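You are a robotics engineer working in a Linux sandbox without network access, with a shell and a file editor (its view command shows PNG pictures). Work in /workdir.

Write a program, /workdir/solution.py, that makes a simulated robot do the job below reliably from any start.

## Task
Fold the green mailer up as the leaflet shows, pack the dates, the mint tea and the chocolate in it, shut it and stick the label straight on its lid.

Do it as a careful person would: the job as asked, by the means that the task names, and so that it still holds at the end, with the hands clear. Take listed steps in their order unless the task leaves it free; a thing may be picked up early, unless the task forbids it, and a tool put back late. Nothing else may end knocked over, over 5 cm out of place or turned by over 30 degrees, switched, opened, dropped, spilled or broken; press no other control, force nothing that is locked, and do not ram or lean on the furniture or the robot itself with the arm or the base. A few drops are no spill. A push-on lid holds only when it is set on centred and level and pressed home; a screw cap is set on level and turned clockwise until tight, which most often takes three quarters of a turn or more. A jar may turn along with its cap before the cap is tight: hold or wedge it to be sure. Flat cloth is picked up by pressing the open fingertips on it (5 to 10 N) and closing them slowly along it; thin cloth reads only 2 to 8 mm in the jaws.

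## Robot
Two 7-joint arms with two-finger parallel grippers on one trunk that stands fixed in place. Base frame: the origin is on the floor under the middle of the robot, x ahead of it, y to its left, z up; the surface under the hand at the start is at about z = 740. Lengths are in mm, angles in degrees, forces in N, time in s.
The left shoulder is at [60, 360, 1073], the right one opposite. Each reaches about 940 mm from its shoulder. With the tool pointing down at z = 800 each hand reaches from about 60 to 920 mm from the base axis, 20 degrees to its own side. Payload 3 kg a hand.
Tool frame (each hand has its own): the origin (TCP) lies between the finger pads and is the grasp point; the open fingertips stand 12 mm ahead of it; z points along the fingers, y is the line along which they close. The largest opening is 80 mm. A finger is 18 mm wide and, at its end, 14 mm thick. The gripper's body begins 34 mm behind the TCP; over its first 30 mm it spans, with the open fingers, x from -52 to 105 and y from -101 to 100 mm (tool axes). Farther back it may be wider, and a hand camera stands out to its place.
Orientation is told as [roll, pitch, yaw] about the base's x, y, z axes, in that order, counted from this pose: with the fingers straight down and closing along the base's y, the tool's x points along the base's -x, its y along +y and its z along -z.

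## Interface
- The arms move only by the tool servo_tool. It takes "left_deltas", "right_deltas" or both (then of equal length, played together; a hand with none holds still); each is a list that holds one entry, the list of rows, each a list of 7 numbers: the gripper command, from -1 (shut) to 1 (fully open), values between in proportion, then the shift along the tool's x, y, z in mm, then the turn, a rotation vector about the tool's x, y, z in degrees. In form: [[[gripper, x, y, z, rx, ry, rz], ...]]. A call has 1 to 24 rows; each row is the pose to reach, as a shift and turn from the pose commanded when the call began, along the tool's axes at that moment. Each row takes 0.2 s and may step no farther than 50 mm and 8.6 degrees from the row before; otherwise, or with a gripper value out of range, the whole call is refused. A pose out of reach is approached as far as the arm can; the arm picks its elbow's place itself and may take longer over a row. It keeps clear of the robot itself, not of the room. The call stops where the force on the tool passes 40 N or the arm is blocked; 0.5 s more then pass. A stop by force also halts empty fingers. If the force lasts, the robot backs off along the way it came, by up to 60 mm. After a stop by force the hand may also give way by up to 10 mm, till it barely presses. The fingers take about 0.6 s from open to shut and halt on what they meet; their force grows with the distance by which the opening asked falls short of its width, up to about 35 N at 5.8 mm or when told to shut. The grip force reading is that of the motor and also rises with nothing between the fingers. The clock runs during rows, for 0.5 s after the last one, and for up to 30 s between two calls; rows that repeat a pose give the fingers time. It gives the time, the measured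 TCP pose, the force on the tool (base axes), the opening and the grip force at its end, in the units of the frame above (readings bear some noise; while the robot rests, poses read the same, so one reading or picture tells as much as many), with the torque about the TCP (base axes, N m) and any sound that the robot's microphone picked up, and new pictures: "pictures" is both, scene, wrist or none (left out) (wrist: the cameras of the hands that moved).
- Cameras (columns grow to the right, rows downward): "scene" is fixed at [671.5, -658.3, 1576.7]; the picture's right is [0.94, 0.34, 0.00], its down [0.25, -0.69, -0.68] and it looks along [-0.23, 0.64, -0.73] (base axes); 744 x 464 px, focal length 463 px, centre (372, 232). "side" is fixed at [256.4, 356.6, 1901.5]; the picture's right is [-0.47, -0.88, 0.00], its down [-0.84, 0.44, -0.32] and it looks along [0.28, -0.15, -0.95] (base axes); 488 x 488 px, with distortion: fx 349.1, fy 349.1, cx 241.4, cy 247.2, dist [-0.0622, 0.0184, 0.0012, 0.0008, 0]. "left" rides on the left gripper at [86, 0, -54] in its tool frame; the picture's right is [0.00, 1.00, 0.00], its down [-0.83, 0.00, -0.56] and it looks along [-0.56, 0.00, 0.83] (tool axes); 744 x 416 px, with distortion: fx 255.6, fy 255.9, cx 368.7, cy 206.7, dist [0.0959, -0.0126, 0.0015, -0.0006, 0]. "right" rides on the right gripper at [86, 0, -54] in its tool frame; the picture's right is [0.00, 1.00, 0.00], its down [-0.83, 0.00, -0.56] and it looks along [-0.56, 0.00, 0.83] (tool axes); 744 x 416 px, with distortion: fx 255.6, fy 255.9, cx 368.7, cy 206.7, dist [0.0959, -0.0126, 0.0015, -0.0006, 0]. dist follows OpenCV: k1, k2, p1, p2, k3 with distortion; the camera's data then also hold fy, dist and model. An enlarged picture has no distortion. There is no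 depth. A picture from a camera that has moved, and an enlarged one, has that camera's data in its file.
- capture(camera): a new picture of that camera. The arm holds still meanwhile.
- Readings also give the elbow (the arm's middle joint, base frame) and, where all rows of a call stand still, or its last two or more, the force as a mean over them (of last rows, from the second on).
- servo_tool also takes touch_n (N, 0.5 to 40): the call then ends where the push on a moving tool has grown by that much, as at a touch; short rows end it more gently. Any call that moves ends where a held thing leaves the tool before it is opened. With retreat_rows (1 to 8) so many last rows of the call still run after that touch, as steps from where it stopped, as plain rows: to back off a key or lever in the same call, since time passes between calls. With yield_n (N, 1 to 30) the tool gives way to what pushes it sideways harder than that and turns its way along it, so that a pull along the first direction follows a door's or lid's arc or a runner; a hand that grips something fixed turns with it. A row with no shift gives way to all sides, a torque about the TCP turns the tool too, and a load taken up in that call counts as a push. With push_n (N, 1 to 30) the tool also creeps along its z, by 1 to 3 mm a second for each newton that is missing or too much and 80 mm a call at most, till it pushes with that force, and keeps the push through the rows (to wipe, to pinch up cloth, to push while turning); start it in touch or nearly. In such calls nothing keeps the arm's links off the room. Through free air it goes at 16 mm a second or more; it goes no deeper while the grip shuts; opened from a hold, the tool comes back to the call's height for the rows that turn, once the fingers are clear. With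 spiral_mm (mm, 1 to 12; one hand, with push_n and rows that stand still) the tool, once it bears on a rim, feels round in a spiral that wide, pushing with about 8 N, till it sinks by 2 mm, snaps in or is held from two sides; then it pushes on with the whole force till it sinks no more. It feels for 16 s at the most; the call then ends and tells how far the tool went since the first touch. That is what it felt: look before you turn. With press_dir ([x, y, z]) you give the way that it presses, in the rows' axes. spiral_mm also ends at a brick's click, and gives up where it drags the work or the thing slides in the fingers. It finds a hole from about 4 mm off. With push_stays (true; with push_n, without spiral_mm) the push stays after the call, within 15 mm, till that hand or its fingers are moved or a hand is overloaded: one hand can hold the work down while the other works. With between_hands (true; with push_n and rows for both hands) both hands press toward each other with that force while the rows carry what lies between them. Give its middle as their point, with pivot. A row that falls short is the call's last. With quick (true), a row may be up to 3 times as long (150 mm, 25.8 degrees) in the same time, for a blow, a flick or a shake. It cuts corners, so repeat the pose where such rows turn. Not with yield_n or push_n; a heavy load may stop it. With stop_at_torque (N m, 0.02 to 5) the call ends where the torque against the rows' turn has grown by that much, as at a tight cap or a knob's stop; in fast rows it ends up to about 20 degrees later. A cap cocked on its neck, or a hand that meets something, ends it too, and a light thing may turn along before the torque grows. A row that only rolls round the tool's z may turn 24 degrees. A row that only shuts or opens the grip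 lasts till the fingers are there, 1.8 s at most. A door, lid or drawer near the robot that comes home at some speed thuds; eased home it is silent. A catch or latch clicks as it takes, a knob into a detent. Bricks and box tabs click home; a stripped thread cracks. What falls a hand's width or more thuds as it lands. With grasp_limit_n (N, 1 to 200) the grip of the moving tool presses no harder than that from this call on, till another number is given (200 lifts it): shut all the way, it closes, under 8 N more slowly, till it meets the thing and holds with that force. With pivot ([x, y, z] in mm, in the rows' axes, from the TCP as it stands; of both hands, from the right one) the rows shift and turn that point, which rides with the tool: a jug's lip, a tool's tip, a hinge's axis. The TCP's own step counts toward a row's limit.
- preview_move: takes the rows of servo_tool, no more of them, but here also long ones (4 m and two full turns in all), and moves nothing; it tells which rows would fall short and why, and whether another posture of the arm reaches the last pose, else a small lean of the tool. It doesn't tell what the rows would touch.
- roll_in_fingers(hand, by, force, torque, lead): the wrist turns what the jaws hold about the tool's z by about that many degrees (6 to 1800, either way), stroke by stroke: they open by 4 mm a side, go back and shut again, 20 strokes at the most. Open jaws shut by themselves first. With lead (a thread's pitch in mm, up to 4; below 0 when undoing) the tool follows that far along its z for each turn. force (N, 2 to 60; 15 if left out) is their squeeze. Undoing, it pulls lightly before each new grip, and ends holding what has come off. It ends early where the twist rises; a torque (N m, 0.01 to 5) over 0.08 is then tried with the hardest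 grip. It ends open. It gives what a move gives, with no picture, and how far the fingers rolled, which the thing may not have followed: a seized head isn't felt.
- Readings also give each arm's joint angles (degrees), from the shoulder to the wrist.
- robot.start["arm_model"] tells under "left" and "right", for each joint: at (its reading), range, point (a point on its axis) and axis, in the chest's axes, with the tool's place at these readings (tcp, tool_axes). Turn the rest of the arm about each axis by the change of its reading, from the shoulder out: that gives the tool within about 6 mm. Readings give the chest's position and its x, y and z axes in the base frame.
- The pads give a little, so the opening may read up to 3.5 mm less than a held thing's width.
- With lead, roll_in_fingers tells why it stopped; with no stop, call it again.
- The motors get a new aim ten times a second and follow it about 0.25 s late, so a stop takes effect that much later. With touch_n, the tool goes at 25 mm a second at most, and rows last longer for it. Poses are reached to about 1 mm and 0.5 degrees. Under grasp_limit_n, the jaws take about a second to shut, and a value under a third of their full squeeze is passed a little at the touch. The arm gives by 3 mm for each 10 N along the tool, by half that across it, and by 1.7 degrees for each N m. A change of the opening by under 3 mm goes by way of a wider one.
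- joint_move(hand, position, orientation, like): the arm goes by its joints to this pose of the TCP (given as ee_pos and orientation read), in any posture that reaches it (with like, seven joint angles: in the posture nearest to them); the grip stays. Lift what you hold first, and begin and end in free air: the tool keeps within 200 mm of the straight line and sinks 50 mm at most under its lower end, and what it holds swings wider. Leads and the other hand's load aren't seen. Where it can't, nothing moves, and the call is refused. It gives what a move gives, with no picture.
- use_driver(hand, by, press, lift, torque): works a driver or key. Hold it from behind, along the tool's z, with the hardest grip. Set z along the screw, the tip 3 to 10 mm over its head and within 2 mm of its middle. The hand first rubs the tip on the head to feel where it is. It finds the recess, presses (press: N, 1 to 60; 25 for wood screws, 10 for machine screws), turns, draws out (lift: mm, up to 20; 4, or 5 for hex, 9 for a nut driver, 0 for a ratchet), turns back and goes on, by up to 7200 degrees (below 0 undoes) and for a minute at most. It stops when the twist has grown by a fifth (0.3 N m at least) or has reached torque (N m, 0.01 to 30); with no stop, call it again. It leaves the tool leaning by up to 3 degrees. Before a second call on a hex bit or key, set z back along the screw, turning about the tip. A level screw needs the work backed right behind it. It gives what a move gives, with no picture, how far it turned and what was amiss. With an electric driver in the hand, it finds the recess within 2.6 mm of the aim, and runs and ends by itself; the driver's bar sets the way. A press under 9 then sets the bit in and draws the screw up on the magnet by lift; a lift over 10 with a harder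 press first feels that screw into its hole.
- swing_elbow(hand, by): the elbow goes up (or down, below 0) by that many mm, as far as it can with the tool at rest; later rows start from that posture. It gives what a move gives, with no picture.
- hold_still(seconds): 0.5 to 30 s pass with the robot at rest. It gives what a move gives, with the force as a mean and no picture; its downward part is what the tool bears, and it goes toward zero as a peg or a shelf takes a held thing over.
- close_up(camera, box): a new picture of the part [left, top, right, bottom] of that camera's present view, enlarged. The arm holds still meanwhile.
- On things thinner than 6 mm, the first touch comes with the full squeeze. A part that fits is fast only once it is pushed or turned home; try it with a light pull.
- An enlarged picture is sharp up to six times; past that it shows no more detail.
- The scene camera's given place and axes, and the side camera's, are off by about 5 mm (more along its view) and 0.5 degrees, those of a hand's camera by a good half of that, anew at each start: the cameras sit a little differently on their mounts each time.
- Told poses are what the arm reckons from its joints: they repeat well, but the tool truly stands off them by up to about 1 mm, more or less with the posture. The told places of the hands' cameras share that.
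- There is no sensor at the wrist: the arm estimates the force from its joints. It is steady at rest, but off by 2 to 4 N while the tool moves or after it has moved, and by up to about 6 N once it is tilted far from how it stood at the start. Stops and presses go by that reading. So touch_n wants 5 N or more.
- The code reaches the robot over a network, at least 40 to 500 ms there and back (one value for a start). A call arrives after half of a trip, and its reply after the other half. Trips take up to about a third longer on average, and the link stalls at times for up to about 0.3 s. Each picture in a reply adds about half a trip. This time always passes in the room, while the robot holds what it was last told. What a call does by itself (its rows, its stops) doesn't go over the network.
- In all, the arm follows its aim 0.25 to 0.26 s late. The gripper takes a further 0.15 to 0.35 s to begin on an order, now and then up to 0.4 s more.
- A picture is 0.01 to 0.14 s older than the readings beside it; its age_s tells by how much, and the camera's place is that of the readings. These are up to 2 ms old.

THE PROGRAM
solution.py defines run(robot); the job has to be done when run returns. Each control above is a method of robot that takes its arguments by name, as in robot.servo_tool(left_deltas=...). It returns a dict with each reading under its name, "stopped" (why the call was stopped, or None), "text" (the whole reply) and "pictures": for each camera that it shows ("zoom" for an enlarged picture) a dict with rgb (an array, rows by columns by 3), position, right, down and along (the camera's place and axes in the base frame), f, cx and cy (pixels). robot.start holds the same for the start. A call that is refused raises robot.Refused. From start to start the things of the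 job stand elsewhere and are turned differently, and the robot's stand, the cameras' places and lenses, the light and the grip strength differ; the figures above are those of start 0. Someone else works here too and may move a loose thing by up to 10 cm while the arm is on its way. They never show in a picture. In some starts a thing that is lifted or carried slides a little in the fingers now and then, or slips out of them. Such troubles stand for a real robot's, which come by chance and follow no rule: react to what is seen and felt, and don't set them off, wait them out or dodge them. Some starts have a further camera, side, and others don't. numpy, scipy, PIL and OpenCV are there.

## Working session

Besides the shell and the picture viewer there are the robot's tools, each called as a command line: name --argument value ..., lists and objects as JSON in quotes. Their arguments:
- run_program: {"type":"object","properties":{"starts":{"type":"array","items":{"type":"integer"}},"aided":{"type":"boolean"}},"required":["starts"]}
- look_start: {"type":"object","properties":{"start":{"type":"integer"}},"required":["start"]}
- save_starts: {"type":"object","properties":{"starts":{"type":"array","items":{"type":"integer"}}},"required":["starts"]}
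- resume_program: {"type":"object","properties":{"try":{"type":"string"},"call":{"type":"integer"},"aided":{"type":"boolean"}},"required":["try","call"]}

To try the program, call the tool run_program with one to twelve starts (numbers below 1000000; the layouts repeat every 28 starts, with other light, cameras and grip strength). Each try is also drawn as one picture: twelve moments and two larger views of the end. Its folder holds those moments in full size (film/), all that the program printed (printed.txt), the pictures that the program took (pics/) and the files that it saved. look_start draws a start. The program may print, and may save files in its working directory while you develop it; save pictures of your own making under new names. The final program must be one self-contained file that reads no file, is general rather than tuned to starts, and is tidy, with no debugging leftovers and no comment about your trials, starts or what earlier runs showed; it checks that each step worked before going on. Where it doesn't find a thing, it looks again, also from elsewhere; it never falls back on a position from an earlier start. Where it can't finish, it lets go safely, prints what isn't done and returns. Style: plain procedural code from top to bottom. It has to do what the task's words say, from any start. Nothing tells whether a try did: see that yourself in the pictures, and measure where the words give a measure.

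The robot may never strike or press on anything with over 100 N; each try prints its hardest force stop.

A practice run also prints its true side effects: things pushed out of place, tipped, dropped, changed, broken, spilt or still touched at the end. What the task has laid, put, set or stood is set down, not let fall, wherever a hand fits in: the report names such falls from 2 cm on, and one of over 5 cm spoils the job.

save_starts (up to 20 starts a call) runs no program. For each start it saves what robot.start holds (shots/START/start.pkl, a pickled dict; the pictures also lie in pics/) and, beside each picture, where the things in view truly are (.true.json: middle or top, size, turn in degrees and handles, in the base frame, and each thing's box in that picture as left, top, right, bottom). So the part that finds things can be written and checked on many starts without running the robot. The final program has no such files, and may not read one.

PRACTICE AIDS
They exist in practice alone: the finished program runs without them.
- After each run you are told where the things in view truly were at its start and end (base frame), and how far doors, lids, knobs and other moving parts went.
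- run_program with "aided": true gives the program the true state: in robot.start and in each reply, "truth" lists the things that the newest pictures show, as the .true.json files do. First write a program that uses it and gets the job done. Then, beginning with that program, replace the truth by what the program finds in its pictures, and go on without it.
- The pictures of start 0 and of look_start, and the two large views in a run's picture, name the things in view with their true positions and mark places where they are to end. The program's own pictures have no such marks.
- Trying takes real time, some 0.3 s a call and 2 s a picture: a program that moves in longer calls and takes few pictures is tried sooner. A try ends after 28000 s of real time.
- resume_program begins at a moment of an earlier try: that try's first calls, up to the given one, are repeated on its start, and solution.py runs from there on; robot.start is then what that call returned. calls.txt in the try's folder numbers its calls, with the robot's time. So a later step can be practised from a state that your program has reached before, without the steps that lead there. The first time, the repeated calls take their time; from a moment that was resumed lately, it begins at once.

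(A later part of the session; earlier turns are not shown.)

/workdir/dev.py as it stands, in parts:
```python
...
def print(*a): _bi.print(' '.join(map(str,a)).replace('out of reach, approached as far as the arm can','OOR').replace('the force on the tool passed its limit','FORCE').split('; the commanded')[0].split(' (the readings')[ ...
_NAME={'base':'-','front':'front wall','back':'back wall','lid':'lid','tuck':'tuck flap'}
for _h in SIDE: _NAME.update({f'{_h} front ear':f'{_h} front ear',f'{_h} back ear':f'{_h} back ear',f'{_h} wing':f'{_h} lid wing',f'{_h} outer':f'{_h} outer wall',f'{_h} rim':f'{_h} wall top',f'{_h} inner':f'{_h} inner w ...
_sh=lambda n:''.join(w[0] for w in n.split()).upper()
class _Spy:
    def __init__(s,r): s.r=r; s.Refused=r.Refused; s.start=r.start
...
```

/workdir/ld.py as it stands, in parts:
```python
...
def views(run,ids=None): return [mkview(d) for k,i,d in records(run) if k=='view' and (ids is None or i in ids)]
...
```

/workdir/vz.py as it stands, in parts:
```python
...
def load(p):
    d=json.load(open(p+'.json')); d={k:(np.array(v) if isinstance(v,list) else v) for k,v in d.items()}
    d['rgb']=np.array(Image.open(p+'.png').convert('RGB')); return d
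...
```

View /workdir/pics/a.png

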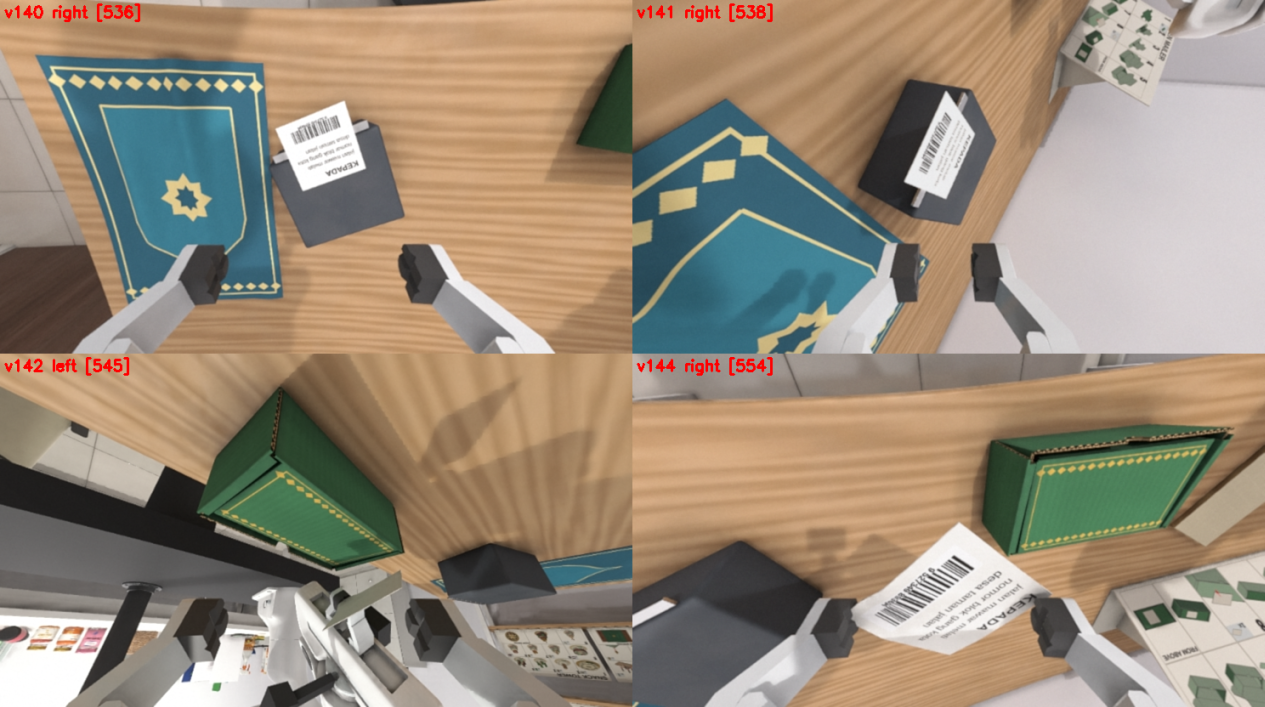

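```bash
cd /workdir; python3 - <<'E'
import json,glob,re
for d in sorted(glob.glob('runs/07[357]*')+glob.glob('runs/080*')):
    T=[json.loads(l) for l in open(d+'/trace.jsonl')]
    L=[t for t in T if t['where'] and 'take_label' in t['where'][-1]]
    m=re.findall(r'label v\d+ (\[.*?\])',open(d+'/log.txt').read())
    if len(L)>5: print(d[5:],[(t['right_grip_width'],t['right_grasp_force']) for t in L[4:6]],'z',L[3]['right_ee_pos'][2],'dt',round(L[4]['clock']-L[3]['clock'],1),'yaw',round(L[3]['right_orientation'][2]),m[2:3])
E
python3 - <<'E'
import pickle
f=open('/workdir/runs/080_start102614/views.pkl','rb')
while 1:
    try: k,i,x=pickle.load(f)
    except EOFError: break
    if k=='view' and 140<=i<=146: print(i,x['truth'].get('label'))
E
grep -n "^#22" runs/080_start102614/log.txt
```

```text
073_start10 [(0.2, 30.3), (0.2, 29.7)] z 824.3 dt 4.3 yaw -40 ['[4.3, 3.4, 0.4, -1.7, -2.0, -4.4]']
073_start11 [(0.2, 30.8), (0.2, 31.2)] z 825.5 dt 4.4 yaw -18 ['[5.4, 3.3, 0.4, -1.9, -2.7, -3.4]']
073_start12 [(0.3, 21.9), (0.3, 21.6)] z 822.0 dt 4.4 yaw -65 ['[1.6, -0.9, 0.4, -1.7, -2.3, -3.2]']
073_start13 [(0.3, 24.9), (0.3, 25.1)] z 823.8 dt 4.3 yaw -65 []
073_start15 [(0.4, 28.9), (0.4, 28.9)] z 822.8 dt 4.1 yaw -26 ['[5.1, 0.1, 0.3, -1.4, -2.7, -2.0]']
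073_start16 [(0.4, 40.0), (0.4, 40.8)] z 824.1 dt 4.3 yaw -75 ['[2.3, 0.5, 0.5, -2.0, -2.6, -2.9]']
073_start17 [(0.3, 23.7), (0.3, 24.2)] z 823.2 dt 4.1 yaw -54 ['[2.5, -0.5, 0.5, -2.1, -2.4, -3.1]']
073_start19 [(0.3, 36.2), (0.3, 36.8)] z 823.5 dt 4.1 yaw -30 ['[4.7, 1.0, 0.3, -1.5, -3.0, -2.5]']
073_start4 [(0.3, 26.6), (0.3, 26.5)] z 824.6 dt 4.0 yaw -58 ['[4.5, -0.4, 0.5, -2.2, -2.4, -3.2]']
073_start7 [(0.2, 23.3), (0.2, 23.2)] z 824.3 dt 3.8 yaw -60 ['[0.9, 0.5, 0.4, -1.3, -1.8, -4.1]']
073_start8 [(0.4, 26.8), (0.4, 27.9)] z 824.3 dt 4.0 yaw -36 ['[2.8, 0.8, 0.4, -1.9, -2.9, -2.9]']
075_start28 [(0.2, 35.3), (0.2, 34.6)] z 823.8 dt 4.0 yaw -19 ['[5.3, 1.1, 0.4, -1.6, -2.8, -2.9]']
075_start29 [(0.2, 25.1), (0.2, 25.8)] z 823.9 dt 4.0 yaw -37 ['[3.9, 0.5, 0.4, -1.8, -2.5, -3.0]']
075_start33 [(0.3, 41.5), (0.3, 41.3)] z 824.6 dt 4.0 yaw -58 ['[3.3, -0.9, 0.4, -1.1, -1.7, -4.0]']
075_start41 [(0.1, 41.3), (0.1, 41.2)] z 824.2 dt 4.0 yaw -65 ['[3.3, -0.1, 0.5, -1.9, -2.1, -3.5]']
075_start49 [(0.3, 29.4), (0.3, 28.7)] z 824.8 dt 4.1 yaw -56 ['[4.1, 0.1, 0.4, -1.9, -2.6, -3.4]']
075_start50 [(0.4, 30.3), (0.4, 30.7)] z 824.0 dt 4.0 yaw -24 ['[3.1, -2.2, 0.3, -1.4, -3.7, -1.7]']
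075_start51 [(0.3, 24.8), (0.3, 24.9)] z 823.2 dt 4.4 yaw -51 ['[1.8, -1.0, 0.4, -1.8, -2.3, -2.6]']
075_start53 [(0.2, 30.5), (0.2, 29.9)] z 824.5 dt 4.2 yaw -63 ['[3.4, -1.2, 0.4, -1.3, -2.7, -2.7]']
075_start54 [(0.3, 24.5), (0.3, 24.8)] z 824.8 dt 4.1 yaw -30 ['[3.9, -0.2, 0.5, -1.8, -1.5, -4.1]']
075_start55 [(0.3, 28.5), (0.3, 27.6)] z 824.3 dt 4.1 yaw -56 ['[0.9, -1.1, 0.4, -1.5, -2.9, -3.6]']
077_start210539 [(0.2, 38.1), (0.2, 38.4)] z 823.9 dt 4.2 yaw -60 ['[4.0, -0.8, 0.4, -0.9, -2.7, -3.2]']
077_start290616 [(0.0, 35.5), (0.0, 36.0)] z 823.4 dt 4.2 yaw -58 ['[4.1, 2.2, 0.4, -1.6, -2.0, -3.3]']
077_start459806 [(0.2, 30.6), (0.2, 31.1)] z 824.0 dt 4.2 yaw -72 ['[6.4, 2.0, 0.4, -1.9, -2.5, -3.1]']
077_start471522 [(0.3, 29.6), (0.3, 29.7)] z 823.5 dt 4.2 yaw -28 ['[3.0, 1.3, 0.3, -1.6, -1.3, -4.6]']
077_start56009 [(0.1, 42.5), (0.0, 42.5)] z 824.3 dt 4.1 yaw -39 ['[5.1, -2.6, 0.3, -2.1, -4.1, -0.7]']
077_start660691 [(0.3, 31.6), (0.3, 31.3)] z 823.4 dt 4.0 yaw -61 ['[2.5, 0.7, 0.5, -1.6, -2.6, -3.5]']
077_start685028 [(0.3, 33.5), (0.3, 34.3)] z 824.5 dt 4.0 yaw -37 ['[3.5, -1.0, 0.5, -2.2, -2.5, -3.0]']
077_start857234 [(0.2, 34.9), (0.2, 35.0)] z 824.7 dt 4.3 yaw -28 ['[2.2, -1.8, 0.4, -2.4, -3.3, -2.3]']
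077_start863530 [(0.3, 26.9), (0.3, 26.7)] z 823.5 dt 4.5 yaw -40 ['[2.0, 0.8, 0.5, -1.5, -2.6, -4.3]']
077_start975414 [(0.4, 19.3), (0.4, 19.4)] z 824.6 dt 4.0 yaw -37 ['[2.8, 1.7, 0.4, -1.8, -1.5, -3.4]']
077_start97964 [(0.3, 43.2), (0.3, 43.4)] z 823.5 dt 4.1 yaw -59 ['[2.4, -2.8, 0.4, -1.9, -3.0, -2.0]']
080_start102614 [(4.4, 43.3), (4.4, 43.2)] z 824.4 dt 4.2 yaw -24 ['[1.3, -1.0, -0.1, -0.0, 0.0, 3.4]']
080_start406553 [(0.3, 30.2), (0.3, 30.8)] z 824.3 dt 4.2 yaw -55 ['[2.9, -2.0, 0.5, -1.8, -2.1, -2.9]']
080_start455264 [(0.2, 23.7), (0.2, 23.3)] z 822.5 dt 4.0 yaw -65 ['[0.1, 1.2, 0.5, -1.9, -1.8, -4.0]']
080_start48429 [(0.3, 26.7), (0.3, 26.6)] z 823.2 dt 4.2 yaw -54 ['[3.5, -1.9, 0.4, -1.7, -3.2, -2.8]']
080_start500976 [(0.1, 44.3), (0.1, 44.1)] z 824.5 dt 4.1 yaw -19 ['[3.4, -2.4, 0.4, -1.5, -2.7, -3.3]']
080_start672825 [(0.3, 32.4), (0.3, 32.0)] z 824.6 dt 4.0 yaw -66 ['[4.3, -1.6, 0.4, -1.9, -3.4, -1.9]']
080_start680047 [(0.3, 28.9), (0.3, 29.2)] z 824.4 dt 4.3 yaw -18 ['[3.7, 1.7, 0.4, -2.0, -2.7, -2.5]']
080_start690412 [(0.3, 22.3), (0.3, 22.7)] z 824.7 dt 4.2 yaw -75 ['[3.6, -0.1, 0.4, -1.8, -2.3, -3.8]']
080_start706207 [(0.4, 32.2), (0.4, 31.9)] z 824.1 dt 4.1 yaw -31 ['[3.8, -1.5, 0.5, -1.8, -2.6, -3.0]']
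080_start725677 [(0.0, 44.3), (0.0, 43.8)] z 824.6 dt 4.1 yaw -37 ['[6.1, 0.7, 0.5, -1.6, -2.2, -3.1]']
080_start739159 [(0.3, 29.1), (0.3, 29.3)] z 824.8 dt 4.3 yaw -26 ['[3.9, 0.7, 0.4, -1.7, -1.7, -4.1]']
080_start774961 [(0.2, 37.2), (0.2, 36.8)] z 825.0 dt 4.1 yaw -58 ['[2.7, -2.5, 0.3, -1.4, -3.7, -1.8]']
140 {'name': 'label', 'centre': [527.0, -460.0, 815.0], 'size': [70.0, 70.0, 0.0], 'yaw': -69.0, 'tilt': 0, 'foot_top_z': [815.0, 816.0]}
141 {'name': 'label', 'centre': [527.0, -460.0, 815.0], 'size': [70.0, 70.0, 0.0], 'yaw': -69.0, 'tilt': 0, 'foot_top_z': [815.0, 816.0]}
142 {'name': 'label', 'centre': [532.0, -62.0, 882.0], 'size': [70.0, 70.0, 0.0], 'yaw': -111.0, 'tilt': 35, 'foot_top_z': [853.0, 911.0]}
143 {'name': 'label', 'centre': [463.0, -235.0, 911.0], 'size': [70.0, 70.0, 0.0], 'yaw': -48.0, 'tilt': 6, 'foot_top_z': [904.0, 918.0]}
144 {'name': 'label', 'centre': [463.0, -235.0, 911.0], 'size': [70.0, 70.0, 0.0], 'yaw': -48.0, 'tilt': 6, 'foot_top_z': [904.0, 918.0]}
145 {'name': 'label', 'centre': [463.0, -235.0, 911.0], 'size': [70.0, 70.0, 0.0], 'yaw': -48.0, 'tilt': 6, 'foot_top_z': [904.0, 918.0]}
146 {'name': 'label', 'centre': [463.0, -235.0, 911.0], 'size': [70.0, 70.0, 0.0], 'yaw': -48.0, 'tilt': 6, 'foot_top_z': [904.0, 918.0]}
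129:#22 [531] t=1251 sticking the label on
```

```bash
cd /workdir && wc -l src/* && cat src/80_label.py && cat src/90_run.py
```

```text
  265 src/10_base.py
  235 src/20_vision.py
  165 src/30_find.py
   91 src/40_room.py
  159 src/50_hold.py
  294 src/60_fold.py
  268 src/70_lid.py
   91 src/80_label.py
   71 src/90_run.py
 1639 total

# ---------------------------------------------------------------- the label

LABEL_Y = -15  # its place on the lid
LID_TOP = HEIGHT + 2.5


def corner_pinch(slant):
    """The tool, in the label's frame, with its pads flat on the label's near right corner."""
    return at(0, -LABEL_PINCH, 0, -90, lx=-90, frame=shift(0, -LABEL_PINCH, 0) @ turn(z=slant) @ shift(0, LABEL_PINCH, 0))[0]


def take_label():
    """Pinch the corner that stands out from the feeder; gives the slant of the fingers to the label."""
    def reach(back, z, grip):
        return at(-back, 0, z, -90, lx=-55, grip=grip, frame=frame @ shift(0, -LABEL_PINCH, 0) @ turn(z=slant))

    frame = room.places['label']
    for height, span in ((130, 130), (260, 300), (130, 130)):
        settle('right', at(40, 0, height, lx=15, grip=80, frame=shift(*frame[:3, 3])))
        views = [picture('right')]
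        found = find_label(views, frame[:2, 3], span)
        if found is not None:
            frame = room.places['label'] = found
            if height < 200:
                break
    frame = fit_label(views, frame, (10, 10, 1, 0.01, 0.01, 10))[1]
    x, y = frame[:2, 3] - SHOULDER['right']
    slant = np.clip(np.degrees(np.arctan2(y, x)) + 25 - yaw_of(frame), 45, 55)
    settle('right', at(-20, -60, 120, 0, ly=-35, grip=24, frame=shift(*frame[:3, 3])), reach(45, 55, 24), step=25)
    frame = fit_label(views + [picture('right')], frame, (5, 5, 1, 0.01, 0.01, 3))[1]
    go('right', reach(35, 3, 24), step=13)
    go('right', reach(0, 1, 24), step=5)
    go('right', *[reach(0, 1, 0)] * 3, reach(0, 25, 0), step=2)
    go('right', reach(5, 85, 0), step=10)
    return slant


def stick_label(attempt):
    """Lay the label's far edge on the lid, pin it with the left hand and draw the right one away."""
    def held(slope, tilt, above=0):
        chord = 35 + LABEL_PINCH - 2.4 * np.radians(1.6 * max(0, tilt - slope)) ** 2
        x, z = (39, LID_TOP + above) + chord * unit(180 - slope)
        return mailer() @ shift(x, LABEL_Y, z) @ turn(y=tilt)

    def pin(z):
        return at(36, LABEL_Y + 12, z, -90, ly=20, grip=FIST)

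    look()
    settle('left', at(70, 80, 170, -135, lx=18, ly=18, grip=80))
    grasp = corner_pinch(take_label())
    settle('right', (held(54, 48, 50) @ grasp, None), (held(54, 48, 12) @ grasp, None), step=25)
    views = [picture('left')]
    known.update(fit(BOX, views, known, {'x': 3, 'y': 3, 'yaw': 2}))
    x, y, _, _, _, yaw = fit_label(views, held(54, 54, 12), (8, 8, 1, 2, 5, 15))[0]
    grasp = np.linalg.inv(shift(x, y, 0) @ turn(z=yaw)) @ grasp
    go('right', *[(held(*place) @ grasp, None) for place in ((54, 48, 6), (53, 48), (43, 51), (34, 55), (25, 58))], step=2)
    go('left', pin(150), pin(100), step=20)
    go('left', pin(LID_TOP + 7), step=5)
    keep_pushing('left', 10)
    go('right', by('right', grip=8), wait=4)
    go('right', by('right', x=-8, y=-32), step=2)
    park('right', by('right', y=-120, z=80))
    park('left', by('left', z=40))


def press_label(attempt):
    """Measure how the label lies, and press all of it on with the fingertips."""
    def press(x, grip):
        top = LID_TOP - (WALL_X - x) / 20  # the shut lid slopes a little into the box
        rest = [at(x, y, top + 9, grip=grip)] * (1 if grip == rig.grip['left'] else 4)
        go('left', by('left', z=12), *rest, at(x, y, top + 3.5), step=13)
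        bear_down('left', 10)

    look({'lid': (79, 94)})
    flat = mailer() @ shift(-LABEL_PINCH, LABEL_Y, LID_TOP)
    (*_, skew), frame = fit_label([picture(hand) for hand in SIDE], flat, (8, 8, 2, 2, 3, 10))
    middle, y, _ = into(mailer(), out_of(frame, (LABEL_PINCH, 0, 0)))
    settle('right', by('right', y=-100))
    settle('left', at(middle + 27, y, LID_TOP + 20, grip=FIST))
    for grip in (FIST, 34):
        for x in middle + np.linspace(27, -27, 5):
            press(x, grip)
    press(10, 80)
    go('left', by('left', x=-13), step=2, wait=2)  # draws the back wall upright, as it sways under the presses
    park('left', by('left', z=60))
    park('right')
    look({'lid': (79, 94)})
    require('lid', 81)
    print(f'The label lies {abs(skew):.1f} degrees off square.')


# ---------------------------------------------------------------- the job

def free_hands(attempt):
    for hand in sorted(SIDE, key=lambda hand: hand in rig.holds):
        let_go(hand)
    look()


STEPS = [
    ('finding the things', 3, survey),
    ('raising the front wall', 8, raise_front_wall),
    ('raising the back wall', 8, raise_back_wall),
    ('folding the back wall', 4, fold_back_wall),
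    ('straightening the lid', 4, straighten_lid),
    ('folding the front wall', 4, fold_front_wall),
    ('changing hands', 4, free_hands),
    ('folding the left ears', 4, fold_ears, 'left'),
    ('rolling the left wall in', 6, roll_side_wall, 'left'),
    ('changing hands', 4, free_hands),
    ('folding the right ears', 4, fold_ears, 'right'),
    ('rolling the right wall in', 6, roll_side_wall, 'right'),
    ('folding the right wing', 4, fold_wing, 'right'),
    ('changing hands', 4, free_hands),
    ('folding the tuck flap', 4, fold_tuck),
    ('folding the left wing', 4, fold_wing, 'left'),
    ('opening the lid wide', 4, open_lid),
    *[(f'packing the {name}', 6, pack, name) for name in GOODS],
    ('changing hands', 4, free_hands),
    ('shutting the lid', 4, shut_lid),
    ('sticking the label on', 4, stick_label),
    ('pressing the label down', 4, press_label)]


def clear_away():
    """Let go with the working hand, then with the holding one; a hand that is hemmed in gets further turns."""
    busy = sorted(SIDE, key=lambda hand: hand in rig.holds)
    for hand in busy * 3:
        try:
            if hand in busy:
                let_go(hand)
                busy.remove(hand)
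        except (Setback, rig.robot.Refused):
            rig.carried = None
            if tip(hand)[2] > 120:
                unwind(hand, (480, SIDE[hand] * 360, TABLE_Z + 300), (0, 0, 0))


def perform(what, tries, step, *arguments):
    """Do one step; after a setback let go, look afresh and try again. Tells whether it worked."""
    for attempt in range(tries):
        try:
            if attempt and step is not survey:
                look(thorough=True)
            step(attempt, *arguments)
            return True
        except (Setback, rig.robot.Refused) as setback:
            print(f'Setback in {what}: {setback}')
            clear_away()
    return False


def run(robot):
    rig.robot, rig.reply = robot, robot.start
    for hand in SIDE:
        rig.aim[hand], rig.grip[hand] = measured(hand), opening(hand)
    for index, step in enumerate(STEPS):
        if not perform(*step):
            print('Not done:', '; '.join(step[0] for step in STEPS[index:]))
            return
    print('The mailer is folded, packed, shut and labelled.')
```

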